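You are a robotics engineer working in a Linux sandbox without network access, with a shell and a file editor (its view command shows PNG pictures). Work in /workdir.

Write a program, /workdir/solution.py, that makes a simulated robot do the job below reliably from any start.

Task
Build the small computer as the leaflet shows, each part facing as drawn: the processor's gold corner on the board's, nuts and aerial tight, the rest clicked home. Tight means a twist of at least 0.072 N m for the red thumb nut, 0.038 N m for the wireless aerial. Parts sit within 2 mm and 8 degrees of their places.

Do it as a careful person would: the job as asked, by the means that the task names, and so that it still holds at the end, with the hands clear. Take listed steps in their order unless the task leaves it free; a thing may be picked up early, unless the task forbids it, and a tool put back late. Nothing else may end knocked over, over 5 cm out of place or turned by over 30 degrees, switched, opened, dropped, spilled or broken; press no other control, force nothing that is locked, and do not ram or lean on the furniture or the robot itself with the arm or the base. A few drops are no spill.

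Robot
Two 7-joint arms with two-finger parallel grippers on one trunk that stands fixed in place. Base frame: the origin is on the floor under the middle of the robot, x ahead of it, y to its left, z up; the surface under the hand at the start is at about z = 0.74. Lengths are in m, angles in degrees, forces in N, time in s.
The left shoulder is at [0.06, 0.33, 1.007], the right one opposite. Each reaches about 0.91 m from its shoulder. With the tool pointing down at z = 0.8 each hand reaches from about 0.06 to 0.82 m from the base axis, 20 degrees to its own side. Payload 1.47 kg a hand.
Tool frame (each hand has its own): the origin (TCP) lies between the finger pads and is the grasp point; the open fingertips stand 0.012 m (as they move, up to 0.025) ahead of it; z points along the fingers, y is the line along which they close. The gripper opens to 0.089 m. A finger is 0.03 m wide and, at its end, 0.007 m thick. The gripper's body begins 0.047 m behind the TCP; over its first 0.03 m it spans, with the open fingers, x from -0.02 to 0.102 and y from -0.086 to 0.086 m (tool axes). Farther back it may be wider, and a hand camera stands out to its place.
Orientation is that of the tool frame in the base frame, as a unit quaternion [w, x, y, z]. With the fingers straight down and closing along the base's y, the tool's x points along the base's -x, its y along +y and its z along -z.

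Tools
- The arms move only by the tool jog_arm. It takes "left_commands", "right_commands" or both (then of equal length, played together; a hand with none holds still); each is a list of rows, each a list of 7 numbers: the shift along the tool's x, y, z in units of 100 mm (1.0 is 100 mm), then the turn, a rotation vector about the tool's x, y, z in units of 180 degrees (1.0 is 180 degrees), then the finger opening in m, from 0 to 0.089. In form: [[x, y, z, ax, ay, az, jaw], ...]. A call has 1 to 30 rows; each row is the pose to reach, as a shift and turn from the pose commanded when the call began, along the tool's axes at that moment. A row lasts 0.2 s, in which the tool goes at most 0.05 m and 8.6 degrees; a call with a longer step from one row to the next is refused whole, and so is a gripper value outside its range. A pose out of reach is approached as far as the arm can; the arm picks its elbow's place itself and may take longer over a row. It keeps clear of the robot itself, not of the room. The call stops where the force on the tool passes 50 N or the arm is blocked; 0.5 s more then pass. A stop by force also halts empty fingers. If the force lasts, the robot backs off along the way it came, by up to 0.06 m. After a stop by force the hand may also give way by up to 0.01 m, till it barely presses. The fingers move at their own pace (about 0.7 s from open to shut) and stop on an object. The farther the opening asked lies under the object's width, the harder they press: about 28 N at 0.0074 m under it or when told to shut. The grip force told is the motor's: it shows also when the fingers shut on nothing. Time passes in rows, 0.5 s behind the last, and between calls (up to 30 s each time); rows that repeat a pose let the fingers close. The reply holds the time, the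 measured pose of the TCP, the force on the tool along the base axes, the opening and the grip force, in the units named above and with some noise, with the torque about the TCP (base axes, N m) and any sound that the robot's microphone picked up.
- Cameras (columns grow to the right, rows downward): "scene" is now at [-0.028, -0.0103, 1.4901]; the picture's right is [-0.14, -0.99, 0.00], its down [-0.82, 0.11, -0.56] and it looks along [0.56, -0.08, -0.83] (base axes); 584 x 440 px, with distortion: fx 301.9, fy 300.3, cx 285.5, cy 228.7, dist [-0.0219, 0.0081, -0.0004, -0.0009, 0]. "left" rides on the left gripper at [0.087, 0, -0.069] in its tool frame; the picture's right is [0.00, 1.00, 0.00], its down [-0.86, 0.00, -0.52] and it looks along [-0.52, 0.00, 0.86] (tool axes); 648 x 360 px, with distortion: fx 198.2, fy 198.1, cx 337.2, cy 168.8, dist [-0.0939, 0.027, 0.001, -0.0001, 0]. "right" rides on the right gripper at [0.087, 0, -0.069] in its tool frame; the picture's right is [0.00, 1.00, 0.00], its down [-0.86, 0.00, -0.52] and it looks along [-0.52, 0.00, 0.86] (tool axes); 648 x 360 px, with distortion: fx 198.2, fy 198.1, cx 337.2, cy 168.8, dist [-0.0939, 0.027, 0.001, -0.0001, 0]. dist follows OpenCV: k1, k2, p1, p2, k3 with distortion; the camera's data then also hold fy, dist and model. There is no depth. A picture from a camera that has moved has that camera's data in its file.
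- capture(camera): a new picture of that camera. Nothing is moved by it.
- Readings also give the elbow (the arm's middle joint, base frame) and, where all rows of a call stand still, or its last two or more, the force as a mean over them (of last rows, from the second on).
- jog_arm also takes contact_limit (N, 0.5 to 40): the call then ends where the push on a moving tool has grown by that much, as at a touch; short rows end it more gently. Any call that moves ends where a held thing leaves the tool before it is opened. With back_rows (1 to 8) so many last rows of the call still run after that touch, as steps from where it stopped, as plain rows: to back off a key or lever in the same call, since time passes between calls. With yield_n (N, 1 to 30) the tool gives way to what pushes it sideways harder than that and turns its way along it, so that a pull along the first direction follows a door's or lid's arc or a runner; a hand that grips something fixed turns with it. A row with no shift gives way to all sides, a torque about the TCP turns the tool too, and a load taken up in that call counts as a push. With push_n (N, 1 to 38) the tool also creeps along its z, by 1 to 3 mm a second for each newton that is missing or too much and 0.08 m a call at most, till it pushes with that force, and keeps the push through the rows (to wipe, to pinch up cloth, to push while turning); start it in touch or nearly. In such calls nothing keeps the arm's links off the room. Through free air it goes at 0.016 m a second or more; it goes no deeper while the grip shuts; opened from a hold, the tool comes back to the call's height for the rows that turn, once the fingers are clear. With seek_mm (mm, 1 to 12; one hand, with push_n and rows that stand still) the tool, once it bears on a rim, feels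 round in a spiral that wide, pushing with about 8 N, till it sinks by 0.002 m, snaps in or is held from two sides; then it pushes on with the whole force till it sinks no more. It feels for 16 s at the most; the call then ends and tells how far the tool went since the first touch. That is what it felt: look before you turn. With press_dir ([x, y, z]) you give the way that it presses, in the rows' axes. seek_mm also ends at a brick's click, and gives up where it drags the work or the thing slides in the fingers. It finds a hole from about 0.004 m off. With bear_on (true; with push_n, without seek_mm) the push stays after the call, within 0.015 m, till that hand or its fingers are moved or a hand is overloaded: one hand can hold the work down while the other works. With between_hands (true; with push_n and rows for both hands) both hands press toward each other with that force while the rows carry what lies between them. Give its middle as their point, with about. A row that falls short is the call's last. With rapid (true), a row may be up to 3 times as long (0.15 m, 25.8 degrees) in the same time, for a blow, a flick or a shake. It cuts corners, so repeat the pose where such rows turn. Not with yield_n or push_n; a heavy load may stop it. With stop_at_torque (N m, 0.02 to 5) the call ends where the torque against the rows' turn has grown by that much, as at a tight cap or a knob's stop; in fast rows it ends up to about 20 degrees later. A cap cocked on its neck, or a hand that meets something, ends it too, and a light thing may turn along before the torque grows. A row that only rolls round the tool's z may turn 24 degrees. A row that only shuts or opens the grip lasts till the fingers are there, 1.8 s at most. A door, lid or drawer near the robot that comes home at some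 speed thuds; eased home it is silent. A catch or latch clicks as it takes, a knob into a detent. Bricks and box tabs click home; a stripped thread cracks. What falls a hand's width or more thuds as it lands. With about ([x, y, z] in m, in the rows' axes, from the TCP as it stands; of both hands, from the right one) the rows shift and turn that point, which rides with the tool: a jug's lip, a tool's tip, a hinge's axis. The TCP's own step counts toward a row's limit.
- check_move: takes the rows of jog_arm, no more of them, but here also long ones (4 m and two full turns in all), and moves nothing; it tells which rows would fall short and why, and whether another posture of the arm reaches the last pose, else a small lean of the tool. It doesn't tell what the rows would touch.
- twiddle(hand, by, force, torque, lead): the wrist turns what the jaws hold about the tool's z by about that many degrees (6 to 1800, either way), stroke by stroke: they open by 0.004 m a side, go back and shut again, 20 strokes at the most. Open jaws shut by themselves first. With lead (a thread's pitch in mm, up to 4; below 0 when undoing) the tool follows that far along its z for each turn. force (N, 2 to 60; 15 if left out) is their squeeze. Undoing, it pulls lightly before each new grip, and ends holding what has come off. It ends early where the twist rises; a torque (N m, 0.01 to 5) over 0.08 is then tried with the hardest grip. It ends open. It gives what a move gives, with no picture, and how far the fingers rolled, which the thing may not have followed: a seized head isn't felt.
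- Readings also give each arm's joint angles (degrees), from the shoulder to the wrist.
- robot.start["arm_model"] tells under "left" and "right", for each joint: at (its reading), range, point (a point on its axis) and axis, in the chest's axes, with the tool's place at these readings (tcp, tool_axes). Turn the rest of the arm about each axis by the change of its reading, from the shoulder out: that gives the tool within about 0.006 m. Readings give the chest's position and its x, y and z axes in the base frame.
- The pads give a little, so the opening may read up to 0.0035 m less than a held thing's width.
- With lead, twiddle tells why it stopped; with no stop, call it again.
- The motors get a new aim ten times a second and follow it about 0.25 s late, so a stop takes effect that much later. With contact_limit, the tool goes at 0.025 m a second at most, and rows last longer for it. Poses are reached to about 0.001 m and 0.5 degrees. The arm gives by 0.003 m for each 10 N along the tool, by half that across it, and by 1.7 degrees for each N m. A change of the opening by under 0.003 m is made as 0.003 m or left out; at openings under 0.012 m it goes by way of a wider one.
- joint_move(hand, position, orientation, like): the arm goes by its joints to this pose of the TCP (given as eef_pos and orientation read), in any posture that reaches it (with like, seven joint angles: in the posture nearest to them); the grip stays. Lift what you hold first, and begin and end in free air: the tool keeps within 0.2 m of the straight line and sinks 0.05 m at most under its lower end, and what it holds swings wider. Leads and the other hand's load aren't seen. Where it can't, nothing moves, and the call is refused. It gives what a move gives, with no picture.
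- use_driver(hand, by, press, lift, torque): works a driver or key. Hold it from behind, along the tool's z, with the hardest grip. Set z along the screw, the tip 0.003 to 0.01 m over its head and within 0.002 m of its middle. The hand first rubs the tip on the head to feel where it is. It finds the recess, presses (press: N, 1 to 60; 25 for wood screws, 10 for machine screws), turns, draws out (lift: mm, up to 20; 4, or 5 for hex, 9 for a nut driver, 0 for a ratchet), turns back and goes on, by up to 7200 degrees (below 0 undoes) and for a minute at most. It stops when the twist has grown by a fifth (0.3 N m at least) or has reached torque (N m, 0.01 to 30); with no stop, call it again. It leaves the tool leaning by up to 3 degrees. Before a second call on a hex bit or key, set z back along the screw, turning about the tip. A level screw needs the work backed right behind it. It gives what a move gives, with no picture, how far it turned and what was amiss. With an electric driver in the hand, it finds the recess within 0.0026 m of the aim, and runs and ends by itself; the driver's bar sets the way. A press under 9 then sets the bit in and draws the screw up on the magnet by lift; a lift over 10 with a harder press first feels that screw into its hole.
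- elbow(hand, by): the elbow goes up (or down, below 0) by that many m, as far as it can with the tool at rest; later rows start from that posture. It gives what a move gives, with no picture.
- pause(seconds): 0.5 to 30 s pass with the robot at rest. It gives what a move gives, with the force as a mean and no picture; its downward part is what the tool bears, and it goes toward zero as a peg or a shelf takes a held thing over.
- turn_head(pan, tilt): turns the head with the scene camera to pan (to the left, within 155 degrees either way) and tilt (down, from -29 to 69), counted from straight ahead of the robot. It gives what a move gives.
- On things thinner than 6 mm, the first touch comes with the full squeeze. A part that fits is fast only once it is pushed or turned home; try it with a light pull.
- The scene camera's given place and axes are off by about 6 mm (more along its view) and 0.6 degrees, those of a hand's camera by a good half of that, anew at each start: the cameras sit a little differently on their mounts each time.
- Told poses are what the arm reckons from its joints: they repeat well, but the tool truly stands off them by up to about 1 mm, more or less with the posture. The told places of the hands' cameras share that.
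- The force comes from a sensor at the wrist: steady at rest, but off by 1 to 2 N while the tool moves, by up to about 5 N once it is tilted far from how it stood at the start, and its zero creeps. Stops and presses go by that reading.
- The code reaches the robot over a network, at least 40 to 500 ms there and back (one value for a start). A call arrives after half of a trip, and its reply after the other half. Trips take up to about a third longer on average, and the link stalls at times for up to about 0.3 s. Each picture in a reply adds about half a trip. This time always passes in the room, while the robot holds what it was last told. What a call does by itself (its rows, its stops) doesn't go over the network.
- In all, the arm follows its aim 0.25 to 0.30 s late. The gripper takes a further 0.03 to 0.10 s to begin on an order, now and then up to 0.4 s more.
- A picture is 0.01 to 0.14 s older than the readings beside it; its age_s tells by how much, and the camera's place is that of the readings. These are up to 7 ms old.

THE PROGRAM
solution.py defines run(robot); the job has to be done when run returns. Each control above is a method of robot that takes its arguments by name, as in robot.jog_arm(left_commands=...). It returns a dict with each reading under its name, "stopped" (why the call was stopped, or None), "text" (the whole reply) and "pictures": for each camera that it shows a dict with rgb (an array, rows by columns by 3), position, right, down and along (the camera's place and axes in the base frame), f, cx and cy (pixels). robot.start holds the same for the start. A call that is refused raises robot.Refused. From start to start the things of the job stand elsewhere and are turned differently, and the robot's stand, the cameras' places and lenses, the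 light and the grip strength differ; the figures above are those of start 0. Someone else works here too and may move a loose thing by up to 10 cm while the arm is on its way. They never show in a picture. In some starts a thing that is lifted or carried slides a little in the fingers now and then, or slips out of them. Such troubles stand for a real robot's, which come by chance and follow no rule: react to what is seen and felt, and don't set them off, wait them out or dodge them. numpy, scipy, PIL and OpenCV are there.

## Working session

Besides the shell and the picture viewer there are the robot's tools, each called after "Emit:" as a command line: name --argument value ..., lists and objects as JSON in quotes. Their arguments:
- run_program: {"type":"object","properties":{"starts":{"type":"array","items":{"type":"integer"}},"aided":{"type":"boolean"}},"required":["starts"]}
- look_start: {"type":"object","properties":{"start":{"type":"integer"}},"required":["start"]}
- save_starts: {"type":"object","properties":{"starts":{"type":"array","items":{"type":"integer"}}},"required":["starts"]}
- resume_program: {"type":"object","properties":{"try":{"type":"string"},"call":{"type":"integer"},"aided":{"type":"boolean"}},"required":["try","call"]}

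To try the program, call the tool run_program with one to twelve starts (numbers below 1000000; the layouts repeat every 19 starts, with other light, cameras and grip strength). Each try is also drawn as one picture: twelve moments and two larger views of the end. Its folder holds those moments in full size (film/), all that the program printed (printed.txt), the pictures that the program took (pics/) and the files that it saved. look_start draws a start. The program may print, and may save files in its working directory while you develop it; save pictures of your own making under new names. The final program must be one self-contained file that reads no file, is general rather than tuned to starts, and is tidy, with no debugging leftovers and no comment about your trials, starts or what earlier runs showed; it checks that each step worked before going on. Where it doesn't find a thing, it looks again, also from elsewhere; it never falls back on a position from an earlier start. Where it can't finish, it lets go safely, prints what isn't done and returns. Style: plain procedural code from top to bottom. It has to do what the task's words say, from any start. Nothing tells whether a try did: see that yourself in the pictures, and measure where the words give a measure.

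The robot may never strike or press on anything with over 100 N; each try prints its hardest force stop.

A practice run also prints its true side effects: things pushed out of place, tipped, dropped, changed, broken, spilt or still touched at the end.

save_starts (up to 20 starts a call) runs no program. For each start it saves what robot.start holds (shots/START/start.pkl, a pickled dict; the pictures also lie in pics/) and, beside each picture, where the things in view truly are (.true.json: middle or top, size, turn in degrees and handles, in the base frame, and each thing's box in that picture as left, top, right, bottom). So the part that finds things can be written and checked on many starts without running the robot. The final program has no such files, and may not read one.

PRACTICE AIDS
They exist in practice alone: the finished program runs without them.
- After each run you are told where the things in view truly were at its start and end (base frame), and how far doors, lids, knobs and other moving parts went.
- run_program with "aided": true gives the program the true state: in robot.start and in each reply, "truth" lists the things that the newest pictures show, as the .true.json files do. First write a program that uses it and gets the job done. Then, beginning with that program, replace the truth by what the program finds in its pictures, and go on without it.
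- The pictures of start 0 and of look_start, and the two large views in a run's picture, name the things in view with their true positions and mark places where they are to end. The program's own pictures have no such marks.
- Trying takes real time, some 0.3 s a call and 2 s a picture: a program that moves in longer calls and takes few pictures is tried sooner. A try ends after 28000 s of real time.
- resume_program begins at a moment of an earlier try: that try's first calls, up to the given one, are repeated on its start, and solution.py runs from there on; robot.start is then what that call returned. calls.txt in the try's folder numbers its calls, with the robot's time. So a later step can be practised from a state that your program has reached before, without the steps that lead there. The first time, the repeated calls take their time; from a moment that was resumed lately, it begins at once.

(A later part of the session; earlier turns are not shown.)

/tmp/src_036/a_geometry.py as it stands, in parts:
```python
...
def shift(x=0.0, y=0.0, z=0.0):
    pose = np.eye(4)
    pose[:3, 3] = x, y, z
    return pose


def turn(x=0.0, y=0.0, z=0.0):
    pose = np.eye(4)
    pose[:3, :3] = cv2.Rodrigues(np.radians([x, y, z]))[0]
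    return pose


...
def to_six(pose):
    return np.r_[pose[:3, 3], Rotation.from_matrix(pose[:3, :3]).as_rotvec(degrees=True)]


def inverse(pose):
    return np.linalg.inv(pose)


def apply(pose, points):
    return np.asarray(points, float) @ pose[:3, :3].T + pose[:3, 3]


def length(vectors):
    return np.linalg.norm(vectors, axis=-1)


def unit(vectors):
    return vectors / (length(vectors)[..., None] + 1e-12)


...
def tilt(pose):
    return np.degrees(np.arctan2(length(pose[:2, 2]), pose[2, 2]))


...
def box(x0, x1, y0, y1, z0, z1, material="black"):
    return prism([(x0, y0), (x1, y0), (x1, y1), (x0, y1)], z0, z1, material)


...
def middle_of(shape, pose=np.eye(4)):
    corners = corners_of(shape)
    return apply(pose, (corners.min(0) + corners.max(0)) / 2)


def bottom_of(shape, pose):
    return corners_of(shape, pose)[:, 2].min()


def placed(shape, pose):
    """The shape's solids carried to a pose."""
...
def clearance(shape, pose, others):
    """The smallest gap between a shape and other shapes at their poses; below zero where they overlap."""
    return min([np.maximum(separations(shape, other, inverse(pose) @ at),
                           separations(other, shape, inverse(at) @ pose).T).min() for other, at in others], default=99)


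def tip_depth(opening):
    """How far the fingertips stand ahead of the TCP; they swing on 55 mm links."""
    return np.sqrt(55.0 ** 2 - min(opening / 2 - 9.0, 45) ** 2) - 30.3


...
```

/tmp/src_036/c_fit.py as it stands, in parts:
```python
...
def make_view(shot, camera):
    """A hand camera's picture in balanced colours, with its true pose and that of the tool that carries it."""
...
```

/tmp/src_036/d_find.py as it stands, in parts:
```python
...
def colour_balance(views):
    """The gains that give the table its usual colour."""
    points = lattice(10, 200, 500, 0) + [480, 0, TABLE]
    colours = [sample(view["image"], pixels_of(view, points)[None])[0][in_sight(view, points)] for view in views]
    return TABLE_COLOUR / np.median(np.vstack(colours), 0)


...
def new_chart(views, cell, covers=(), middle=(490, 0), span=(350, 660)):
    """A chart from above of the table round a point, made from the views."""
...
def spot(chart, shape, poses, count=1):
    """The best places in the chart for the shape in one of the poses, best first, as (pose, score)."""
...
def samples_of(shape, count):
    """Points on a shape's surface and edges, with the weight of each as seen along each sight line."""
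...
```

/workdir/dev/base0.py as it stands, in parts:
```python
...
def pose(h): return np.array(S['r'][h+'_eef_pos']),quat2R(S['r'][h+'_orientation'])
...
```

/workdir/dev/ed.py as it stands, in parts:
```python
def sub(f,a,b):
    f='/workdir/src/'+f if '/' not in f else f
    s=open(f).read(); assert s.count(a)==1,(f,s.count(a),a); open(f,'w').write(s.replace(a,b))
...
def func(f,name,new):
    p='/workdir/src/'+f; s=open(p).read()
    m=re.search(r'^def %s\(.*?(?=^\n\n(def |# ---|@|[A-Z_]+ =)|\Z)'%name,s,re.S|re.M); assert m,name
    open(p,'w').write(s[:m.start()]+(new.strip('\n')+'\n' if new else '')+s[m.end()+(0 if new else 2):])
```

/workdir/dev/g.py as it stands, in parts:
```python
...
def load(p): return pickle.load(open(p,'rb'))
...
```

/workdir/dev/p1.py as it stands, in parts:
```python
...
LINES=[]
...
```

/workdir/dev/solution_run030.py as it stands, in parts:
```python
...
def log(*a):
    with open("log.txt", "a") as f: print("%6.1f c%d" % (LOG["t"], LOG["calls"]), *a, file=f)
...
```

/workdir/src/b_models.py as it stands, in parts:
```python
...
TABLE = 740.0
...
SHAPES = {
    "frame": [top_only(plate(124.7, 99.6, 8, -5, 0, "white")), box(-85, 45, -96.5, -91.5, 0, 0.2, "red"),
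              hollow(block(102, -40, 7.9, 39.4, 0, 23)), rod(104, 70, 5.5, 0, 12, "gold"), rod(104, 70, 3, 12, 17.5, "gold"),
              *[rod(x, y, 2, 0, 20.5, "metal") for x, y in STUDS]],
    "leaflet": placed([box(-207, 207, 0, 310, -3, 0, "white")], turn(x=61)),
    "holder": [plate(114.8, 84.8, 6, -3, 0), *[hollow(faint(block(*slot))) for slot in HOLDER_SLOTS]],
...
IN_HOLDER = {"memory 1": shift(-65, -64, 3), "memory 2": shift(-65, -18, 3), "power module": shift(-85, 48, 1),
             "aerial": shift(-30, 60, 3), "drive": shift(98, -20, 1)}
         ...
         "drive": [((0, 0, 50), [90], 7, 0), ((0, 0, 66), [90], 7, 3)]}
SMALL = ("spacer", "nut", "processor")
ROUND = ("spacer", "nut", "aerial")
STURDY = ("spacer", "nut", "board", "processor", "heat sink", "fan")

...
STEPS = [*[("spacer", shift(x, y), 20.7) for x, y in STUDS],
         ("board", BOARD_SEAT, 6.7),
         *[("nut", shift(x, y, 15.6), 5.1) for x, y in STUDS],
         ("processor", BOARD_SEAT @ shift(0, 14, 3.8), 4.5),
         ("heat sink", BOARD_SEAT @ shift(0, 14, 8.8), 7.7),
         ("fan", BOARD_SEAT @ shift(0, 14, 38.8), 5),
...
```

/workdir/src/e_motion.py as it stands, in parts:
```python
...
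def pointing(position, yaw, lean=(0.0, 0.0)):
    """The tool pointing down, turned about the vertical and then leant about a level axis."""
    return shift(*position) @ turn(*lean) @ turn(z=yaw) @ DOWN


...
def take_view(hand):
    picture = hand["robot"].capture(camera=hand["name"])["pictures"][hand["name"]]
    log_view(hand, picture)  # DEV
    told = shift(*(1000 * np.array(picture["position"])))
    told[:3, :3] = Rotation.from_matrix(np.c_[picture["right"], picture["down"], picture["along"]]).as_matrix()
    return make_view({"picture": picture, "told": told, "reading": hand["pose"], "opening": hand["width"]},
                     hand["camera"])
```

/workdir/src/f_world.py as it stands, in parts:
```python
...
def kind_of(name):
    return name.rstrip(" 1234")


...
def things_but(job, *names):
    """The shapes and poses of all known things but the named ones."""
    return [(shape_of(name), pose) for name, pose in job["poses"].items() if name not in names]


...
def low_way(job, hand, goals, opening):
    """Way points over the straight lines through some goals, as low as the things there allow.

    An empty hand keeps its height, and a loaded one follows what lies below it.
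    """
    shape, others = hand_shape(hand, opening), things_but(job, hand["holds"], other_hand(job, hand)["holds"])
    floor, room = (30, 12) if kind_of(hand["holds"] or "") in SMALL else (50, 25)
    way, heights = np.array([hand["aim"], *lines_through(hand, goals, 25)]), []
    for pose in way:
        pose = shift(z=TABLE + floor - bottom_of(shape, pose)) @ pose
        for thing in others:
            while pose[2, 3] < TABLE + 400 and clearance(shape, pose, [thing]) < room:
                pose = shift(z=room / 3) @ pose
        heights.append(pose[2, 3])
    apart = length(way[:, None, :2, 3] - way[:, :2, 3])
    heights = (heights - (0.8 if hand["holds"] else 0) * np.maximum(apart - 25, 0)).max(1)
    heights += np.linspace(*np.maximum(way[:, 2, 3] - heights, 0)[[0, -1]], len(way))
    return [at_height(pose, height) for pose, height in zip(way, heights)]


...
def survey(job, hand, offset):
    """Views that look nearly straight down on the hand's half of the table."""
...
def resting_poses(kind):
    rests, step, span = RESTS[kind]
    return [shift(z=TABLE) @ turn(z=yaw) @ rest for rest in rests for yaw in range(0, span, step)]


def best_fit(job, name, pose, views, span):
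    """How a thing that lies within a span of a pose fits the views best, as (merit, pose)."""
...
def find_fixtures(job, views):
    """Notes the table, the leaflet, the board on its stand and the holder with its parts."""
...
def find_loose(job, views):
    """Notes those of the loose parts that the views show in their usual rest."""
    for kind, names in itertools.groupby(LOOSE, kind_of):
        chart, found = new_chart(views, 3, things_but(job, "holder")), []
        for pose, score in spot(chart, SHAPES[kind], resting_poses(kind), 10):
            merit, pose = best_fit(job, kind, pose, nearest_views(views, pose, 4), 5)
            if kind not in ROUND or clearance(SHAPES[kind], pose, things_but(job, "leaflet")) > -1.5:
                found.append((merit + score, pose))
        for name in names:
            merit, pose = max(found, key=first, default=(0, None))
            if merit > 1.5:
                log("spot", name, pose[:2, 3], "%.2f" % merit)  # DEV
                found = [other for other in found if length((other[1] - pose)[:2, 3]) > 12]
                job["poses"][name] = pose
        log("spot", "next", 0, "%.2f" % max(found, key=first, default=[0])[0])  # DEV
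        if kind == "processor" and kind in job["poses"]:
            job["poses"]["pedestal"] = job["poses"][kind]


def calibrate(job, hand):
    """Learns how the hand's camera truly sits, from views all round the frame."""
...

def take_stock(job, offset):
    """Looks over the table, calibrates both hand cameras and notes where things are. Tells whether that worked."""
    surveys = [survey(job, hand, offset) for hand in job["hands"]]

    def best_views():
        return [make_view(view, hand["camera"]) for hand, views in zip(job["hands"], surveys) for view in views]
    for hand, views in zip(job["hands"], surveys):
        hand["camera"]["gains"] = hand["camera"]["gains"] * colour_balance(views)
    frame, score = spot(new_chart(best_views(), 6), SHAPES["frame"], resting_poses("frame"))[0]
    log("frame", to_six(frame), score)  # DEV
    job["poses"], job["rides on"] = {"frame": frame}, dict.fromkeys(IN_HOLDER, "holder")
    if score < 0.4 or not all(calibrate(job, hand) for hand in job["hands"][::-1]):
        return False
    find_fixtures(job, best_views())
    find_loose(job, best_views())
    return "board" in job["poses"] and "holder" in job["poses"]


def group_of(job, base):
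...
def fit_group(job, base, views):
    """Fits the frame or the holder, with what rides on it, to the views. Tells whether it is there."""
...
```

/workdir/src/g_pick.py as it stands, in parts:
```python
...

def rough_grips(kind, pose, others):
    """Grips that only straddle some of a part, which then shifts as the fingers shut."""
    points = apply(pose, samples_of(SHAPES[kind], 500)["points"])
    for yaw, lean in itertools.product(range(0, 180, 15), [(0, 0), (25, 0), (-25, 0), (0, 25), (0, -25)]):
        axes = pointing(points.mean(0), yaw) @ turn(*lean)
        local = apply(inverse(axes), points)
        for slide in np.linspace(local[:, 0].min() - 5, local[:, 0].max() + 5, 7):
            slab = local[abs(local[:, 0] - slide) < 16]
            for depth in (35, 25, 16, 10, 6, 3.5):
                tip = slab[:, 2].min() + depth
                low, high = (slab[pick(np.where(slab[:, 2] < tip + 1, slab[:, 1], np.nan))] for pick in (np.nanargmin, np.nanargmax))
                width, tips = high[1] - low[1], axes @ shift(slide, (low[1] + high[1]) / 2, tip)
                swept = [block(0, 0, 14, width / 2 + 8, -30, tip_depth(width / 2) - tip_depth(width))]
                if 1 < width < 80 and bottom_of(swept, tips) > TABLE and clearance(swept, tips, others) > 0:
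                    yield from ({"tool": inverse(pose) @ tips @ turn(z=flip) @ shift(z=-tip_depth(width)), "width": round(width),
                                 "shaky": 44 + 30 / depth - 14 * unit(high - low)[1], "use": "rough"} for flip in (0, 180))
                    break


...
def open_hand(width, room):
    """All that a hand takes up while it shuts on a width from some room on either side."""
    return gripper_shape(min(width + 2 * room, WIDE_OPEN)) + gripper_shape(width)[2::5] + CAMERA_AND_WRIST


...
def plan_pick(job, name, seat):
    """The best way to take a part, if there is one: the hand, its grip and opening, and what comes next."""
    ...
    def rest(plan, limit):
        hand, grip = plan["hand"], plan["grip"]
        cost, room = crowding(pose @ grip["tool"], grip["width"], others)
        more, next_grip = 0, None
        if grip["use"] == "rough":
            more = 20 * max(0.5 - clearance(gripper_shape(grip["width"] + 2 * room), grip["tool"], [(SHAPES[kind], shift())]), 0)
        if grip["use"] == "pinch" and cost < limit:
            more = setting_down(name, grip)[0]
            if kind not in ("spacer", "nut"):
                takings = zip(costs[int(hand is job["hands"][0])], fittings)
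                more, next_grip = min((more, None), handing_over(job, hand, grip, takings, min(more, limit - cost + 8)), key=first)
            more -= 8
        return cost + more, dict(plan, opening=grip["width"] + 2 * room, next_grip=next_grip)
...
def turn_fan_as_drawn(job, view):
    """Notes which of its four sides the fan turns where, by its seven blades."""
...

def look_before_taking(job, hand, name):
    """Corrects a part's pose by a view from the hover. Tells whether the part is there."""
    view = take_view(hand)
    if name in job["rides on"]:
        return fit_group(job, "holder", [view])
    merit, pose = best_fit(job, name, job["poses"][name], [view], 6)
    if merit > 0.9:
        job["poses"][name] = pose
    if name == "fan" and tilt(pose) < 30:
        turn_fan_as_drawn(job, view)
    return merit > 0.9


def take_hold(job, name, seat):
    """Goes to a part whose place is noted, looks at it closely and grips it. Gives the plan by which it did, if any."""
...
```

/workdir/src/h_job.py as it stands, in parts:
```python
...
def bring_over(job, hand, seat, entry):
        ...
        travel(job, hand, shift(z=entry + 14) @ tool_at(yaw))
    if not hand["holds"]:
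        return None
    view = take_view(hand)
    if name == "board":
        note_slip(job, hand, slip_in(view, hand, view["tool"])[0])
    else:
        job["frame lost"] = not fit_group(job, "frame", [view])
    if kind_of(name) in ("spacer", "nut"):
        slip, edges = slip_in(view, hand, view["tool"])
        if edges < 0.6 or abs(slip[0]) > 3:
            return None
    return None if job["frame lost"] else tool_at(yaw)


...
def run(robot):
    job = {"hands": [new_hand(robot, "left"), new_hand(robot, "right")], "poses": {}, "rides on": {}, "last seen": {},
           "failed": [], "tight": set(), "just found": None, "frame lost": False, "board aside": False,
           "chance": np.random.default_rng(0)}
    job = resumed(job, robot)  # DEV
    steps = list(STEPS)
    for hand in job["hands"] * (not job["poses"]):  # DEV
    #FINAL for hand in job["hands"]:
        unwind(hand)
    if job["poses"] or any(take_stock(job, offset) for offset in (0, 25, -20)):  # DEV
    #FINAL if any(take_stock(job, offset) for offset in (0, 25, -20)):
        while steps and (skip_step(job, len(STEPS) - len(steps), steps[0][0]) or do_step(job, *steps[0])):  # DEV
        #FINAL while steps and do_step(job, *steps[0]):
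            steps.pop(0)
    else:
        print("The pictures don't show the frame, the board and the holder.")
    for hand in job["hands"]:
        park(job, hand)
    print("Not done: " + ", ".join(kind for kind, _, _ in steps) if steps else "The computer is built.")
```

```bash
cd /workdir; ls -la --time-style=full-iso runs/037_start83 | head -12; ls -la --time-style=full-iso runs/037_start8[24]/snap_01[78]*; wc -c runs/037_start83/printed.txt; grep -v " mv \| view \|elbow\|cand" runs/037_start78/log.txt | sed -n '/c187 MISSED/,$p' | cut -c1-150 | head -60; free -m; dmesg 2>/dev/null | tail -3
```

```text
total 13860
drwxr-xr-x   4 agent agent    4096 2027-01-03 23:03:35.733807401 +0000 .
drwxr-xr-x 113 agent agent    4096 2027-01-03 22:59:10.909797722 +0000 ..
-rw-r--r--   1 agent agent    1413 1970-01-01 00:00:00.000000000 +0000 calls.txt
drwxr-xr-x   2 agent agent    4096 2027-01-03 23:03:34.829807368 +0000 film
-rw-r--r--   1 agent agent 1307632 1970-01-01 00:00:00.000000000 +0000 film.png
-rw-r--r--   1 agent agent   12310 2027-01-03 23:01:17.257443118 +0000 log.txt
drwxr-xr-x   2 agent agent    4096 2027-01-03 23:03:29.521807174 +0000 pics
-rw-r--r--   1 agent agent       0 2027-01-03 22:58:54.661457298 +0000 printed.txt
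-rw-r--r--   1 agent agent  703008 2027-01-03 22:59:07.306605184 +0000 snap_000_.pkl
-rw-r--r--   1 agent agent  702995 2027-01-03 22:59:09.930156518 +0000 snap_001_.pkl
-rw-r--r--   1 agent agent  702996 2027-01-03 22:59:13.827860575 +0000 snap_002_.pkl
-rw-r--r-- 1 agent agent 703244 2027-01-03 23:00:53.603418858 +0000 runs/037_start82/snap_017_.pkl
-rw-r--r-- 1 agent agent 706783 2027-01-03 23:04:20.843757046 +0000 runs/037_start82/snap_018_spacer.pkl
-rw-r--r-- 1 agent agent 703239 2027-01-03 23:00:36.742250373 +0000 runs/037_start84/snap_017_.pkl
-rw-r--r-- 1 agent agent 706773 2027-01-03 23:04:09.261808627 +0000 runs/037_start84/snap_018_spacer.pkl
0 runs/037_start83/printed.txt
 331.3 c187 MISSED spacer 4 [ 0.22 -0.16 -0.58  0.16  0.22  0.07]
 360.5 c206 sighted spacer 4 25 2.64 [540.24 278.88 772.63] tilt 92
 360.5 c206 plan spacer 4 left cost 51.0 14 24.0 [270.  25.  -0.] [-17.17 -25.1    6.1 ] rough
 371.0 c211 fit spacer 4 [ 0.01 -0.62  0.    0.   -0.   -5.23] edges 0.48 colours 0.98
 375.8 c213 closed spacer 4 0.0 14 [-0.23 -0.06  0.   -0.17  0.    0.05] [ 4.39 -1.33 -5.9 ]
 377.8 c214 MISSED spacer 4 [-0.23 -0.06  0.   -0.17  0.    0.05]
 404.0 c232 sighted spacer 4 25 2.66 [552.78 281.33 772.47] tilt 92
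 404.0 c232 plan spacer 4 left cost 55.1 13 23.0 [300.    21.65  12.5 ] [-26.05 -18.78   8.94] rough
 423.6 c240 fit spacer 4 [ 0.43 -8.25  0.    0.    0.   -6.65] edges 0.30 colours 0.76
 423.6 c240 plan spacer 4 left cost 59.2 12 22.0 [75.   24.15 -6.47] [-25.25 -19.96   9.08] rough
 438.4 c247 fit spacer 4 [-0.84  7.85  0.04 -0.   -0.    5.61] edges 0.65 colours 1.00
 438.4 c247 plan spacer 4 left cost 55.1 13 23.0 [300.    21.65  12.5 ] [-26.07 -18.75   8.94] rough
 453.1 c254 fit spacer 4 [ 0.95 -7.18 -0.    0.    0.   -6.23] edges 0.26 colours 0.81
 453.1 c254 plan spacer 4 left cost 56.0 12 22.0 [75.   24.15 -6.47] [-25.27 -19.94   9.07] rough
 467.9 c261 fit spacer 4 [ 0.49  8.03  0.04 -0.    0.   -6.06] edges 0.55 colours 0.99
 467.9 c261 plan spacer 4 left cost 55.9 17 27.0 [300.    21.65  12.5 ] [-26.18 -18.43   8.95] rough
 482.8 c268 fit spacer 4 [-0.72 -7.97  0.    0.    0.    5.19] edges 0.35 colours 0.82
 482.8 c268 plan spacer 4 left cost 56.1 12 22.0 [75.   24.15 -6.47] [-25.28 -19.91   9.06] rough
 497.6 c275 fit spacer 4 [-0.64  7.07  0.02 -0.   -0.    6.34] edges 0.60 colours 1.00
 497.6 c275 plan spacer 4 left cost 55.1 14 24.0 [300.    21.65  12.5 ] [-26.28 -18.49   8.8 ] rough
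 512.4 c282 fit spacer 4 [ 1.11 -6.83 -0.    0.    0.   -3.07] edges 0.31 colours 0.81
 512.4 c282 plan spacer 4 left cost 55.5 13 23.0 [75.   24.15 -6.47] [-25.16 -20.1    9.05] rough
 527.1 c289 fit spacer 4 [-1.18  6.93  0.03  0.    0.    5.16] edges 0.55 colours 1.00
 553.7 c307 sighted spacer 4 25 2.75 [552.81 280.96 772.71] tilt 91
 553.7 c307 plan spacer 4 left cost 54.2 13 23.0 [300.    21.65  12.5 ] [-16.83 -27.93   7.47] rough
 563.3 c312 fit spacer 4 [ 0.25 -7.25 -0.    0.    0.   -6.75] edges 0.46 colours 0.78
 563.3 c312 plan spacer 4 left cost 56.5 12 22.0 [75.   24.15 -6.47] [-18.44 -26.77   7.36] rough
 578.4 c319 fit spacer 4 [ 0.29  7.36  0.05 -0.    0.   -4.55] edges 0.54 colours 0.99
 578.4 c319 plan spacer 4 left cost 55.1 15 25.0 [285.    24.15   6.47] [-16.11 -25.79   6.1 ] rough
 593.2 c326 fit spacer 4 [-0.5  -7.63 -0.    0.    0.    5.01] edges 0.44 colours 0.79
 593.2 c326 plan spacer 4 left cost 60.4 16 26.0 [ 45.    17.68 -17.68] [-18.7  -26.78   7.7 ] rough
 610.0 c334 fit spacer 4 [-0.55  6.6  -0.    0.   -0.    5.56] edges 0.39 colours 1.00
 610.0 c334 plan spacer 4 left cost 54.5 14 24.0 [285.    24.15   6.47] [-16.11 -25.36   5.96] rough
 626.4 c342 fit spacer 4 [ 1.67 -6.63 -0.    0.    0.    2.59] edges 0.38 colours 0.76
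 626.4 c342 plan spacer 4 left cost 55.7 13 23.0 [75.   24.15 -6.47] [-18.78 -26.53   7.43] rough
 641.1 c349 fit spacer 4 [-1.46  7.24  0.05  0.   -0.   -2.72] edges 0.69 colours 0.99
 641.1 c349 plan spacer 4 left cost 55.1 13 23.0 [270.  25.   0.] [-16.85 -25.24   6.16] rough
 655.3 c356 fit spacer 4 [ 0.84 -8.03  0.    0.    0.   -4.18] edges 0.50 colours 0.77
 655.3 c356 plan spacer 4 left cost 60.4 17 27.0 [225.    17.68 -17.68] [-18.66 -26.74   7.71] rough
 663.0 c361 fit spacer 4 [ 0.16 -1.11  0.01  0.    0.   -2.62] edges 0.36 colours 0.58
 667.6 c363 closed spacer 4 0.0 17 [-0.23  0.22  0.43 -0.2   0.05  0.35] [ 0.85 -0.02 -0.49]
 669.2 c364 MISSED spacer 4 [-0.23  0.22  0.43 -0.2   0.05  0.35]
 697.9 c383 sighted spacer 4 25 2.74 [552.32 279.59 772.91] tilt 89
 697.9 c383 plan spacer 4 left cost 53.0 13 23.0 [285.    24.15   6.47] [21.29 21.08  9.13] rough
 717.3 c391 fit spacer 4 [ 0.68 -6.71 -0.01  0.   -0.   -6.49] edges 0.48 colours 0.87
 717.3 c391 plan spacer 4 left cost 54.0 14 18.4 [182.45   1.15   0.05] [ 4.93 22.07  7.  ] pinch
 727.9 c397 fit spacer 4 [-0.56  6.21 -0.01  0.    0.    4.49] edges 0.90 colours 0.92
 727.9 c397 plan spacer 4 left cost 52.9 13 23.0 [285.    24.15   6.47] [21.33 21.06  9.12] rough
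 738.4 c403 fit spacer 4 [ 0.78 -5.48 -0.01  0.    0.    0.29] edges 0.48 colours 0.92
 738.4 c403 plan spacer 4 left cost 56.7 13 23.0 [75.   24.15 -6.47] [21.94 23.63  8.16] rough
 752.9 c410 fit spacer 4 [-1.48  4.34 -0.01 -0.   -0.    3.85] edges 0.64 colours 0.99
 752.9 c410 plan spacer 4 left cost 53.1 13 23.0 [285.    24.15   6.47] [21.18 21.16  9.14] rough
 767.3 c417 fit spacer 4 [ 1.16 -4.62 -0.01  0.   -0.   -6.17] edges 0.41 colours 0.93
 767.3 c417 plan spacer 4 left cost 58.2 13 23.0 [75.   24.15 -6.47] [21.97 23.57  8.15] rough
 781.8 c424 fit spacer 4 [ 0.02  6.01  0.01 -0.    0.   -5.42] edges 0.43 colours 0.98
 781.8 c424 plan spacer 4 left cost 54.5 15 25.0 [285.    24.15   6.47] [21.26 20.89  9.41] rough
 796.2 c431 fit spacer 4 [ 0.44 -6.14  0.    0.   -0.   -5.21] edges 0.43 colours 0.91
 796.2 c431 plan spacer 4 left cost 59.5 18 22.4 [195.    24.15   6.47] [ 8.79 26.6   0.12] rough
 806.3 c437 fit spacer 4 [-0.31 -6.54  0.02  0.   -0.   -4.58] edges 0.37 colours 0.72
 834.2 c455 sighted spacer 4 25 2.68 [552.17 280.59 772.65] tilt 90
               total        used        free      shared  buff/cache   available
Mem:            3984         347        3013          13         859        3637
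Swap:              0           0           0
```

```bash
cd /workdir; cat src/d_find.py
```

```text
# ---------------------------------------------------------------- finding things by their colours

TABLE_COLOUR = np.array([88.0, 120.0, 137.0])


def material_shares(rgb):
    """For each material, how well each colour of an array fits it, from 0 to 1."""
    level = rgb.mean(-1)
    tint = np.stack([np.log(level + 10), *[(rgb[..., k] - rgb[..., 1]) / (level + 25) for k in (0, 2)]], -1)
    odds = np.array([(1 + (((tint - np.float32(colour[:3])) / np.float32(colour[3:])) ** 2).sum(-1) / 6) ** -4
                     for colour in COLOURS.values()])
    return dict(zip(COLOURS, odds / odds.max(0)))


def colour_balance(views):
    """The gains that give the table its usual colour."""
    points = lattice(10, 200, 500, 0) + [480, 0, TABLE]
    colours = [sample(view["image"], pixels_of(view, points)[None])[0][in_sight(view, points)] for view in views]
    return TABLE_COLOUR / np.median(np.vstack(colours), 0)


def likeness(shape, pose, views, others=()):
    """How well the colours in the views fit the shape at this pose, from 0 to 1."""
    corners = corners_of(shape)
    aims = np.random.default_rng(0).uniform(corners.min(0), corners.max(0), (900, 3))
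    colours, materials = [], []
    for view in views:
        eye = apply(inverse(pose), view["pose"][:3, 3])
        depth, material = first_hits(shape, eye, aims - eye)
        points = apply(pose, eye + (aims - eye) * np.minimum(depth, 9)[:, None])
        seen = (material < len(COLOURS)) & in_sight(view, points, others)
        colours.append(sample(view["image"], pixels_of(view, points)[None])[0][seen])
        materials.extend(material[seen])
    if len(materials) < 10:
        return 0.0
    shares = material_shares(np.vstack(colours))
    return np.average([shares[MATERIALS[material]][k] for k, material in enumerate(materials)],
                      weights=np.bincount(materials)[materials] ** -0.5)


def uncovered(view, covers):
    """An image that is 1 where the view looks past its own gripper and the covering things."""
    mask = np.ones(view["image"].shape[:2], np.float32)
    for shape, pose in [(gripper_shape(view["opening"])[2:], view["tool"]), *covers]:
        for solid in shape:
            pixels = pixels_of(view, apply(pose, solid["corners"]))
            if abs(pixels).max() < 1500:
                cv2.fillConvexPoly(mask, cv2.convexHull(np.int32(pixels.round())), 0)
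    mask[int(pixels_of(view, apply(view["tool"], [22, 0, -38]))[1]):] = 0
    return cv2.erode(mask, np.ones((3, 3)), borderValue=0)


def new_chart(views, cell, covers=(), middle=(490, 0), span=(350, 660)):
    """A chart from above of the table round a point, made from the views."""
    axes = [middle[k] + cell * np.arange(-(span[k] // cell), span[k] // cell + 1) for k in (0, 1)]
    sources = [(view, uncovered(view, covers), material_shares(view["image"])) for view in views]
    chart = {"cell": cell, "cells": np.stack(np.meshgrid(*axes, indexing="ij"), -1), "sources": sources, "layers": {}}
    bare = cv2.morphologyEx(np.uint8(chart_layer(chart, TABLE)["table"] > 0.8), cv2.MORPH_OPEN, np.ones((5, 5)))
    chart["on table"] = cv2.fillConvexPoly(bare, cv2.convexHull(cv2.findNonZero(bare)), 1) if bare.any() else bare
    return chart


def chart_layer(chart, height):
    """The material shares of the chart's cells at a height. Steep views count most."""
    if height not in chart["layers"]:
        points = np.dstack([chart["cells"], np.full(chart["cells"].shape[:2], height)])
        sums, total = dict.fromkeys(COLOURS, 0), np.float32(1e-5)
        for view, clear, shares in chart["sources"]:
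            pixels, rays = pixels_of(view, points), view["pose"][:3, 3] - points
            weight = sample(clear, pixels) * np.float32(np.maximum(rays[..., 2], 0) / length(rays)) ** 8
            sums = {name: sums[name] + weight * sample(shares[name], pixels) for name in sums}
            total = total + weight
        chart["layers"][height] = {name: sums[name] / total for name in sums}
    return chart["layers"][height]


def template_scores(chart, shape, pose):
    """How well the shape, seen from above with bare table round it, fits at each cell of the chart."""
    cell = chart["cell"]
    half = int(abs(corners_of(shape, pose)[:, :2]).max() / cell) + 4
    eye = apply(inverse(pose), [0, 0, TABLE + 3000])
    rays = apply(inverse(pose), lattice(cell, half * cell, half * cell, 0) + [0, 0, TABLE]) - eye
    depth, material = (part.reshape(2 * half + 1, -1) for part in first_hits(shape, eye, rays))
    heights = TABLE + 3 * np.round(np.sqrt((1 - np.minimum(depth, 1)) * 1000)) ** 2
    material[depth > 2] = MATERIALS.index("table")
    distance = cv2.distanceTransform(np.uint8(depth > 2), cv2.DIST_L2, 3)
    used = ((distance == 0) | ((distance > 1.2) & (distance < 3.2))) & (material < len(COLOURS))
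    logs, weights = [], []
    for k in np.unique(material[used]):
        cells = used & (material == k)
        share = sum(cv2.filter2D(chart_layer(chart, height)[MATERIALS[k]], -1, np.float32(cells & (heights == height)),
                                 borderType=cv2.BORDER_REPLICATE) for height in np.unique(heights[cells]))
        logs.append(np.log(0.05 + 0.95 * share / int(cells.sum())))
        weights.append(int(cells.sum()) ** 0.4)
    on_table = cv2.erode(chart["on table"], np.ones((min(half, 19),) * 2))
    return np.exp(sum(weight * log for weight, log in zip(weights, logs)) / sum(weights)) * on_table


def spot(chart, shape, poses, count=1):
    """The best places in the chart for the shape in one of the poses, best first, as (pose, score)."""
    scores = np.array([template_scores(chart, shape, pose) for pose in poses])
    best, found = scores.max(0), []
    for _ in range(count):
        row, column = np.unravel_index(best.argmax(), best.shape)
        place = chart["cells"][row, column]
        found.append((shift(*place) @ poses[scores[:, row, column].argmax()], best[row, column]))
        best[length(chart["cells"] - place) < 14] = 0
    return found


def table_in(chart):
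    """The table top as a solid, a little smaller than the chart shows it."""
    middle, sides, angle = cv2.minAreaRect(np.float32(chart["cells"][chart["on table"] > 0]))
    corners = cv2.boxPoints((middle, (sides[0] - 10, sides[1] - 10), angle))
    return prism(cv2.convexHull(corners)[:, 0], TABLE - 20, TABLE, "table")


# ---------------------------------------------------------------- finding a part that may lie in any way

QUARTER_TURNS = np.array([turn(*vector) for vector in Rotation.create_group("O").as_rotvec(degrees=True)])
SIDES = [turn(), turn(x=180), turn(x=90), turn(x=-90), turn(y=90), turn(y=-90)]
SIGHT_LINES = unit(np.array([line for line in lattice(1, 2, 2, 2) + [0.05, 0.03, 0.04] if abs(line).max() > 1.5]))


def skin_of(shape, count):
    """Points spread over a shape's surface, their normals, materials and weights. Small patches get extra points."""
    corners = corners_of(shape)
    points = np.random.default_rng(0).uniform(corners.min(0) - 0.5, corners.max(0) + 0.5, (60000, 3))
    gaps = np.array([(solid["normals"] @ points.T - solid["limits"][:, None]).max(0) for solid in shape])
    skin = np.flatnonzero(abs(gaps.min(0) - 0.25) < 0.25)[:3000]
    solids = [shape[k] for k in gaps.argmin(0)[skin]]
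    normals = np.array([solid["normals"][(solid["normals"] @ point - solid["limits"]).argmax()]
                        for solid, point in zip(solids, points[skin])])
    points = points[skin] - gaps.min(0)[skin, None] * normals
    materials = np.array([MATERIALS.index(solid["material"]) for solid in solids])
    share = np.bincount(materials)[materials]
    keep = np.argsort(np.arange(len(skin)) * np.sqrt(share))[:count]
    return points[keep], normals[keep], materials[keep], 4 * share[keep] ** 0.35 / (share[keep] ** 0.35).sum()


def samples_of(shape, count):
    """Points on a shape's surface and edges, with the weight of each as seen along each sight line."""
    points, normals, materials, weights = skin_of(shape, count)
    edges = np.vstack([solid["edges"] for solid in shape if solid["outlined"]])
    ends = np.r_[0, np.cumsum(length(edges[:, 1] - edges[:, 0]) * length(edges[:, 2] - edges[:, 3]) ** 0.5)]
    along, edge = np.modf(np.interp((np.arange(count) + 0.5) / count * ends[-1], ends, np.arange(len(ends))))
    edges = edges[edge.astype(int)]
    sharp = length(edges[:, 2] - edges[:, 3]) ** 0.5
    points = np.vstack([points, edges[:, 0] + along[:, None] * (edges[:, 1] - edges[:, 0])])
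    weights = np.r_[weights, 2.8 / sharp / sharp.sum()]
    return {"points": np.float32(points), "materials": np.r_[materials, [MATERIALS.index("edge")] * count],
            "normals": np.float32([np.vstack([normals, edges[:, 2]]), np.vstack([normals, edges[:, 3]])]),
            "weights": np.float32([weights * ~hidden(points, 150 * line, shape, -0.05) for line in SIGHT_LINES])}


def rays_of(view):
    """For each pixel, the step in the base frame that goes one unit deeper into the picture."""
    fx, fy, cx, cy = view["lens"][:4]
    pixels = np.float32(np.indices(view["image"].shape[:2])[::-1].reshape(2, -1).T)
    level = cv2.undistortPoints(pixels[:, None].copy(), np.array([[fx, 0, cx], [0, fy, cy], [0, 0, 1]]), view["lens"][4:])
    return np.c_[level[:, 0], np.ones(len(level))] @ view["pose"][:3, :3].T


def with_evidence(view, known):
    """The view with the depth of the known solids, and with how much each pixel speaks for each material before them."""
    size, patch = view["image"].shape[:2], np.ones((5, 5))
    depth, expected = (part.reshape(size) for part in first_hits(known, view["pose"][:3, 3], rays_of(view)))
    sharp, soft = (cv2.GaussianBlur(view["image"], (0, 0), blur) for blur in (0.5, 1.5))
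    shares, blurred = material_shares(sharp), material_shares(soft)
    dip = np.clip(10 * (soft - sharp).sum(2) / (soft.sum(2) + 30), 0, 1)
    shares.update(metal=np.maximum(blurred["metal"], blurred["white"]), hole=np.maximum(shares["black"], dip),
                  white=np.maximum(shares["white"], 0.8 * shares["metal"]), any=np.ones(size, np.float32))
    usual = np.max([share * cv2.dilate(np.uint8(expected == k), patch) for k, share in enumerate(shares.values())], 0)
    shares = np.maximum(list(shares.values()), 0.5 * shares["black"])
    evidence = shares * (1.05 - usual) - (1 - shares) * (0.3 + 0.7 * usual)
    evidence[-1] *= 0.3
    slope = 100 * np.hypot(*map(length, view["slopes"])) / (cv2.blur(view["image"].mean(2), (3, 3)) + 20)
    slope = slope / (slope + 15)
    ridge = 4 * (slope - cv2.GaussianBlur(slope, (0, 0), 3))
    busy = (cv2.morphologyEx(np.uint8(expected), cv2.MORPH_GRADIENT, patch) > 0) | (expected == MATERIALS.index("any"))
    ridge *= 1 - 0.8 * busy * cv2.erode(usual, patch)
    return dict(view, evidence=np.float32(np.r_[evidence, [ridge]] * uncovered(view, ())),
                depth=cv2.dilate(np.float32(depth), np.ones((3, 3))) + 2)


def evidence_for(samples, poses, views):
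    """How much the views speak for a sampled shape at each of the poses."""
    points, normals, materials, score = samples["points"], samples["normals"], samples["materials"], 0
    for view in views:
        to_camera = np.float32(inverse(view["pose"]) @ poses)
        seen = points @ to_camera[:, :3, :3].transpose(0, 2, 1) + to_camera[:, None, :3, 3]
        eyes = inverse(to_camera)[:, :3, 3]
        facing = (eyes @ normals.transpose(0, 2, 1) - (points * normals).sum(2)[:, None]) / length(eyes)[:, None]
        weight = np.where(materials == MATERIALS.index("edge"), facing[0] * facing[1] < 0, np.maximum(facing[0], 0))
        weight *= samples["weights"][(eyes @ SIGHT_LINES.T).argmax(1)]
        pixels = project(np.float32(view["lens"]), seen)
        free = seen[..., 2] < sample(view["depth"], pixels)
        pixels[..., 1] += materials * len(view["depth"])
        score += (weight * free * sample(view["evidence"].reshape(-1, view["depth"].shape[1]), pixels)).sum(1)
    return score / len(views)


def random_poses(rng, count, spread, angle):
    poses = np.tile(np.eye(4), (count, 1, 1))
    poses[:, :3, 3] = rng.normal(0, spread, (count, 3))
    poses[:, :3, :3] = Rotation.from_rotvec(rng.normal(0, angle, (count, 3)), degrees=True).as_matrix()
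    return poses


def climb(samples, poses, views, counts, rng):
    """Moves the best of the poses by ever smaller random steps to where the views speak more for them."""
    size, scores = length(samples["points"]).mean(), evidence_for(samples, poses, views)
    for count, wander in zip(counts, np.geomspace(1, 0.15, len(counts))):
        steps = np.r_[[np.eye(4)], random_poses(rng, 7, size * wander / 5, 0),
                      random_poses(rng, 8, size * wander / 12, 18 * wander)]
        trials = poses[np.argsort(-scores)[:int(count)], None] @ steps
        scores = evidence_for(samples, trials.reshape(-1, 4, 4), views).reshape(len(trials), -1)
        poses, scores = trials[np.arange(len(trials)), scores.argmax(1)], scores.max(1)
    return poses[np.argsort(-scores)]


def sunk_share(points, others):
    """The share of the points that lie inside the table or other things."""
    sunk = points[:, 2] < TABLE - 0.5
    for shape, pose in others:
        inside = apply(inverse(pose), points)
        for solid in shape:
            sunk |= ((inside @ solid["normals"].T - solid["limits"]).max(1) < 0) & ("hollow" not in solid)
    return sunk.mean()


def judged(shape, samples, pose, views, others):
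    """A sighted pose, refined, with its merit. Lying squarely on the table speaks for it and floating against it."""
    pose, edges = refine(shape, pose, views, [3, 3, 3, 10, 10, 10], others, 2)
    merit = edges + evidence_for(samples, pose[None], views)[0] + likeness(shape, pose, views, others)
    height, props = bottom_of(shape, pose) - TABLE, [thing for thing in others if thing[0] is not SHAPES["leaflet"]]
    square = abs(height) < 1.5 and abs(pose[2, :3]).max() > 0.996 and clearance(shape, pose, others) > -1.5
    floating = min(height, clearance(shape, shift(z=-3) @ pose, props)) > 3
    log("  cand", pose[:3, 3], "t%.0f h%.0f e%.2f m%.2f" % (tilt(pose), heading(pose), edges, merit), square, floating)  # DEV
    return merit + 0.15 * square - 0.6 * floating - 3 * sunk_share(apply(pose, 0.8 * samples["points"]), others), pose


def hunt(shape, views, spots, others, rng):
    """The pose near one of the spots in which a centred shape best accounts for the views' evidence, as (merit, pose)."""
    coarse, fine, votes = samples_of(shape, 100), samples_of(shape, 400), 0
    for view in views:
        seen = apply(inverse(view["pose"]), spots[:len(spots) // 100 * 100]).reshape(-1, 100, 3)
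        pixels = project(view["lens"], seen)
        likely = cv2.blur(view["evidence"][np.unique(coarse["materials"])[:-1]].max(0), (3, 3))
        votes += (sample(likely, pixels) * (seen[..., 2] < sample(view["depth"], pixels))).ravel()
    spots = spots[np.argsort(-votes)[:len(spots) // 100]]
    poses = random_poses(rng, 8000, 0, 999)
    poses[::2] = [turn(z=yaw) for yaw in rng.uniform(0, 360, 4000)]
    poses[::4] = poses[::4] @ rng.choice(QUARTER_TURNS, 2000)
    poses[:, :3, 3] = rng.normal(spots[(rng.random(8000) ** 3 * len(spots)).astype(int)], length(coarse["points"]).mean() / 3)
    poses = climb(coarse, poses, views, np.geomspace(400, 30, 16), rng)
    poses = climb(fine, poses, views, np.geomspace(30, 4, 8), rng)
    poses = climb(fine, np.r_[poses[0] @ QUARTER_TURNS, poses[1:]], views, np.geomspace(27, 6, 14), rng)
    near = [thing for thing in others if clearance(shape[:1], poses[0], [thing]) < 60]
    _, best = max((judged(shape, fine, pose, views, near) for pose in poses), key=first)
    poses = [best, *[best @ turn(*half) for half in 180 * np.eye(3)]]
    for side in SIDES:
        flat = shift(*best[:2, 3], TABLE - bottom_of(shape, side)) @ [turn(z=yaw) @ side for yaw in range(0, 360, 15)]
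        poses.append(flat[evidence_for(fine, flat, views).argmax()])
    return max((judged(shape, fine, pose, views, near) for pose in poses), key=first)
```

```bash
cd /workdir/dev; grep -n "def make_view" -A16 ../src/*.py; cat > mc.py <<'EOF'
# mc.py KIND N: plans for a round part dropped on the board
from p1 import *
import collections
kind=sys.argv[1]; name=kind+' 1'; rng=np.random.default_rng(1)
for f in sorted(glob.glob('/workdir/runs/037_start86/mark_*.pkl'),key=lambda f:int(f.split('_')[-1][:-4])):
    job,ex=pickle.load(open(f,'rb'))
    if STEPS[ex['number']][0]==kind: break
seat=STEPS[ex['number']][1]; B=job['poses']['board']; S=SHAPES[kind]; C=collections.Counter(); n=0
while n<int(sys.argv[2]):
    rot=turn(z=rng.uniform(0,360))@[turn(x=90),turn(x=90),turn(),turn(x=180*(kind=='nut'))][rng.integers(4)]@shift(*-middle_of(S))
    at=rng.uniform(-82,82,2); pose=B@shift(*at,0.15-bottom_of(S,rot))@rot
    if clearance(S,pose,things_but(job,name))<0: continue
    n+=1; job['poses'][name]=pose; LINES.clear(); t=time.time(); p=plan_pick(job,name,seat)
    if not p: C['none']+=1; print(at,'NONE'); continue
    g=p['grip']; tool=pose@g['tool']; cost=float(LINES[-1][3][5:])
    deep=tip_depth(g['width'])-middle_of(S,inverse(g['tool']))[2]; side=middle_of(S,inverse(g['tool']))[0]
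    gap=clearance(open_hand(g['width'],(p['opening']-g['width'])/2),tool,things_but(job,name))
    bad=deep<1 or abs(side)>14 or gap<0
    C[g['use'],'bad' if bad else 'ok']+=1
    if bad: print(at.round(),'tilt %.0f'%tilt(pose),g['use'],cost,'past middle %.1f side %.1f gap %.1f w %.0f %.0fs'%(deep,side,gap,g['width'],time.time()-t))
print(kind,C)
EOF
export OMP_NUM_THREADS=1; python3 mc.py spacer 60 > /tmp/a.txt & python3 mc.py nut 60; wait; cat /tmp/a.txt
```

```text
../src/c_fit.py:193:def make_view(shot, camera):
../src/c_fit.py-194-    """A hand camera's picture in balanced colours, with its true pose and that of the tool that carries it."""
../src/c_fit.py-195-    picture = shot["picture"]
../src/c_fit.py-196-    image = np.float32(picture["rgb"] * camera["gains"])
../src/c_fit.py-197-    smooth = cv2.GaussianBlur(image, (0, 0), 0.6)
../src/c_fit.py-198-    slopes = [cv2.Scharr(smooth, -1, 1, 0, scale=1 / 32), cv2.Scharr(smooth, -1, 0, 1, scale=1 / 32)]
../src/c_fit.py-199-    return dict(shot, image=image, slopes=slopes, grain=1.5 * np.median(length(slopes[0][::4, ::4])),
../src/c_fit.py-200-                pose=shot["told"] @ camera["error"], tool=shot["told"] @ inverse(camera["mount"]),
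../src/c_fit.py-201-                lens=np.r_[picture["f"], picture["fy"], picture["cx"] - 0.5, picture["cy"] - 0.5, picture["dist"][:4]])
../src/c_fit.py-202-
../src/c_fit.py-203-
../src/c_fit.py-204-def camera_error(shape, pose, views):
../src/c_fit.py-205-    """How a hand camera sits off its told place, from views of one thing, and that thing's pose.
../src/c_fit.py-206-
../src/c_fit.py-207-    Each view may stray a little by itself too, as the arm does.
../src/c_fit.py-208-    """
../src/c_fit.py-209-    leeway = np.r_[4, 4, 5, 0.4, 0.4, 0.4, 9, 9, 0.3, 0.2, 0.2, 3, [0.4, 0.4, 0.4, 0.1, 0.1, 0.1] * len(views)]
[-58.  74.] tilt 180 rough 49.0 past middle -0.8 side 8.7 gap 4.7 w 16 4s
[ 47. -51.] tilt 90 rough 46.3 past middle -2.1 side 10.5 gap 3.3 w 19 3s
[50. 76.] tilt 180 rough 49.8 past middle -0.8 side 13.0 gap 5.5 w 16 3s
[ 53. -55.] tilt 90 pinch 39.4 past middle 7.0 side -10.5 gap -0.1 w 16 1s
[-50.  81.] tilt 180 rough 49.9 past middle -0.8 side 13.0 gap 2.7 w 16 3s
[31.  0.] tilt 180 rough 46.4 past middle -0.8 side 8.7 gap 3.6 w 16 3s
[-58.  76.] tilt 180 rough 49.1 past middle -0.8 side 8.7 gap 5.0 w 16 4s
[ 42. -23.] tilt 90 rough 46.3 past middle -2.1 side 13.3 gap 3.3 w 18 2s
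[-20. -19.] tilt 180 rough 46.8 past middle -0.8 side -8.8 gap 3.5 w 16 4s
[41. -9.] tilt 90 rough 48.1 past middle -2.1 side 12.7 gap 1.3 w 18 3s
[ 46. -41.] tilt 180 rough 48.5 past middle -2.1 side -13.8 gap 2.9 w 16 4s
[-41. -17.] tilt 90 rough 46.0 past middle 1.4 side 15.3 gap 4.3 w 18 3s
[ -2. -20.] tilt 180 rough 46.2 past middle -0.8 side -13.0 gap 3.6 w 16 4s
[-16. -24.] tilt 180 rough 46.4 past middle -0.8 side -13.0 gap 3.5 w 16 4s
[-55.  68.] tilt 180 rough 49.6 past middle -0.8 side 13.2 gap 2.9 w 16 3s
[43. 34.] tilt 180 rough 47.8 past middle -0.8 side -8.7 gap 2.6 w 16 3s
nut Counter({('pinch', 'ok'): 22, ('rough', 'bad'): 15, ('rough', 'ok'): 14, ('fitting', 'ok'): 8, ('pinch', 'bad'): 1})
[-39.  41.] tilt 90 rough 48.6 past middle -0.6 side 4.8 gap 1.8 w 19 2s
[45. 19.] tilt 0 fitting 39.8 past middle 4.5 side 9.0 gap -1.0 w 13 1s
[ 47. -51.] tilt 90 rough 48.4 past middle 3.4 side 14.7 gap 1.8 w 19 3s
[56. 37.] tilt 90 pinch 41.0 past middle 5.5 side -12.0 gap -0.1 w 13 2s
[ 47. -34.] tilt 90 rough 49.3 past middle 2.1 side 14.5 gap 1.4 w 19 2s
[ 42. -23.] tilt 90 rough 48.8 past middle 2.2 side 14.5 gap 2.5 w 19 2s
[41. -9.] tilt 90 rough 52.8 past middle -1.8 side 14.2 gap 3.1 w 14 2s
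[ 21. -23.] tilt 90 rough 47.7 past middle -0.5 side -9.6 gap 3.2 w 19 2s
[-41. -17.] tilt 90 rough 48.0 past middle 2.1 side 14.5 gap 3.1 w 19 2s
[-36.  53.] tilt 90 rough 48.5 past middle -0.6 side 9.6 gap 2.2 w 19 2s
spacer Counter({('fitting', 'ok'): 25, ('pinch', 'ok'): 25, ('rough', 'bad'): 8, ('fitting', 'bad'): 1, ('pinch', 'bad'): 1})
```

```bash
cd /workdir/dev; grep -n '"spacer", "nut"\|"nut", "spacer"\|SMALL' ../src/*.py | cut -c1-170; cat > /tmp/e4.py <<'EOF'
from ed import *
sub('b_models.py','SMALL = ("spacer", "nut", "processor")\nROUND = ("spacer", "nut", "aerial")\nSTURDY = ("spacer", "nut", "board",','RINGS = ("spacer", "nut")\nROUND = (*RINGS, "aerial")\nSTURDY = (*RINGS, "board",')
sub('f_world.py','in SMALL else','in (*RINGS, "processor") else')
sub('g_pick.py','if kind not in ("spacer", "nut"):','if kind not in RINGS:')
sub('h_job.py','if kind_of(name) in ("spacer", "nut"):','if kind_of(name) in RINGS:')
func('g_pick.py','rough_grips','''
def straddle(kind, slab, axes, others):
    """The deepest free place along some axes for fingers astride a slab of points, with the two points that they meet."""
    for depth in (35, 25, 16, 10, 6, 3.5):
        tip = slab[:, 2].min() + depth
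        between = slab[slab[:, 2] < tip + 1]
        low, high = between[between[:, 1].argmin()], between[between[:, 1].argmax()]
        width, tips = high[1] - low[1], axes @ shift(0, (low[1] + high[1]) / 2, tip)
        finger = [box(-14, 14, 5.5 * (kind in RINGS), width / 2 + 8, -30, tip_depth(width / 2) - tip_depth(width))]
        swept = finger + placed(finger, turn(z=180))
        if 1 < width < 80 and bottom_of(swept, tips) > TABLE and clearance(swept, tips, others) > 0:
            yield tips, depth, high - low
            return


def rough_grips(kind, pose, others):
    """Grips that only straddle some of a part, which then shifts as the fingers shut."""
    points = apply(pose, samples_of(SHAPES[kind], 500)["points"])
    for yaw, lean in itertools.product(range(0, 180, 15), [(0, 0), (25, 0), (-25, 0), (0, 25), (0, -25)]):
        axes = pointing(points.mean(0), yaw) @ turn(*lean)
        local = apply(inverse(axes), points)
        for slide in np.linspace(local[:, 0].min() - 5, local[:, 0].max() + 5, 7):
            slab = local[abs(local[:, 0] - slide) < 16]
            for tips, depth, span in straddle(kind, slab, axes @ shift(slide), others):
                squirts = kind in RINGS and (abs(slide) > 12 or (inverse(axes) @ tips)[2, 3] < 1)
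                shaky = 44 + 30 / depth - 14 * unit(span)[1] + 15 * squirts
                for flip in (0, 180):
                    tool = inverse(pose) @ tips @ turn(z=flip) @ shift(z=-tip_depth(span[1]))
                    yield {"tool": tool, "width": round(span[1]), "shaky": shaky, "use": "rough"}
''')
func('g_pick.py','look_before_taking','''
def look_before_taking(job, hand, name):
    """Corrects a part's pose by a view from the hover. Tells whether the part is there."""
    view = take_view(hand)
    if name in job["rides on"]:
        return fit_group(job, "holder", [view])
    merit, pose = best_fit(job, name, job["poses"][name], [view], 6)
    disputed = name == job["just found"] and length((pose - job["poses"][name])[:3, 3]) > 3
    if merit > (1.6 if disputed else 0.9):
        job["poses"][name] = pose
    if name == "fan" and tilt(pose) < 30:
        turn_fan_as_drawn(job, view)
    return merit > 0.9
''')
func('f_world.py','take_stock','''
def take_stock(job, offset):
    """Looks over the table, calibrates both hand cameras and notes where things are. Tells whether that worked."""
    views = []
    for hand in job["hands"]:
        views += survey(job, hand, offset)
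        hand["camera"]["gains"] = hand["camera"]["gains"] * colour_balance(views[-4:])
    renew(views)
    frame, score = spot(new_chart(views, 6), SHAPES["frame"], resting_poses("frame"))[0]
    log("frame", to_six(frame), score)  # DEV
    job["poses"], job["rides on"] = {"frame": frame}, dict.fromkeys(IN_HOLDER, "holder")
    if score < 0.4 or not all(calibrate(job, hand) for hand in job["hands"][::-1]):
        return False
    renew(views)
    find_fixtures(job, views)
    find_loose(job, views)
    return "board" in job["poses"] and "holder" in job["poses"]
''')
sub('c_fit.py','    return dict(shot, image=image,','    return dict(shot, camera=camera, image=image,')
sub('c_fit.py','def camera_error(','''def renew(views):
    """Brings views up to date with what is known of their cameras."""
    for view in views:
        view.update(make_view(view, view["camera"]))


def camera_error(''')
sub('f_world.py','''        chart, found = new_chart(views, 3, things_but(job, "holder")), []
        for pose, score in spot(chart, SHAPES[kind], resting_poses(kind), 10):''','''        found = []
        for pose, score in spot(new_chart(views, 3, things_but(job, "holder")), SHAPES[kind], resting_poses(kind), 10):''')
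EOF
PYTHONPATH=. python3 /tmp/e4.py; sed -i 's/bad=deep<1 or/bad=deep<(1 if abs(tilt(pose)-90)<5 else -1) or/' mc.py; export OMP_NUM_THREADS=1; python3 mc.py spacer 60 > /tmp/a.txt & python3 mc.py nut 60; wait; cat /tmp/a.txt; python3 mem.py | cut -c1-60
```

```text
../src/b_models.py:89:SMALL = ("spacer", "nut", "processor")
../src/b_models.py:90:ROUND = ("spacer", "nut", "aerial")
../src/b_models.py:91:STURDY = ("spacer", "nut", "board", "processor", "heat sink", "fan")
../src/f_world.py:65:    floor, room = (30, 12) if kind_of(hand["holds"] or "") in SMALL else (50, 25)
../src/f_world.py:168:LOOSE = ["processor", "graphics card", "fan", "heat sink", *[f"{kind} {n}" for kind in ("nut", "spacer") for n in "1234"]]
../src/g_pick.py:159:            if kind not in ("spacer", "nut"):
../src/h_job.py:51:    if kind_of(name) in ("spacer", "nut"):
[ 53. -55.] tilt 90 pinch 39.4 past middle 7.0 side -10.5 gap -0.1 w 16 1s
nut Counter({('rough', 'ok'): 28, ('pinch', 'ok'): 23, ('fitting', 'ok'): 8, ('pinch', 'bad'): 1})
[45. 19.] tilt 0 fitting 39.8 past middle 4.5 side 9.0 gap -1.0 w 13 1s
[56. 37.] tilt 90 pinch 41.0 past middle 5.5 side -12.0 gap -0.1 w 13 2s
[-36.  53.] tilt 90 rough 63.5 past middle -0.6 side 9.6 gap 2.2 w 19 2s
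spacer Counter({('pinch', 'ok'): 27, ('fitting', 'ok'): 25, ('rough', 'ok'): 5, ('fitting', 'bad'): 1, ('pinch', 'bad'): 1, ('rough', 'bad'): 1})
base 82
views 227 {'told': (dtype('float64'), (4, 4)), 'image': (dty
frame 274
fixtures 276
loose 329 12.257863998413086 23
[('processor', array([ 321.  , -155.89]), '2.03'), ('next', 
2.608343600538106 394 3.4828436374664307
2.212657617880888 491 10.375704526901245
```

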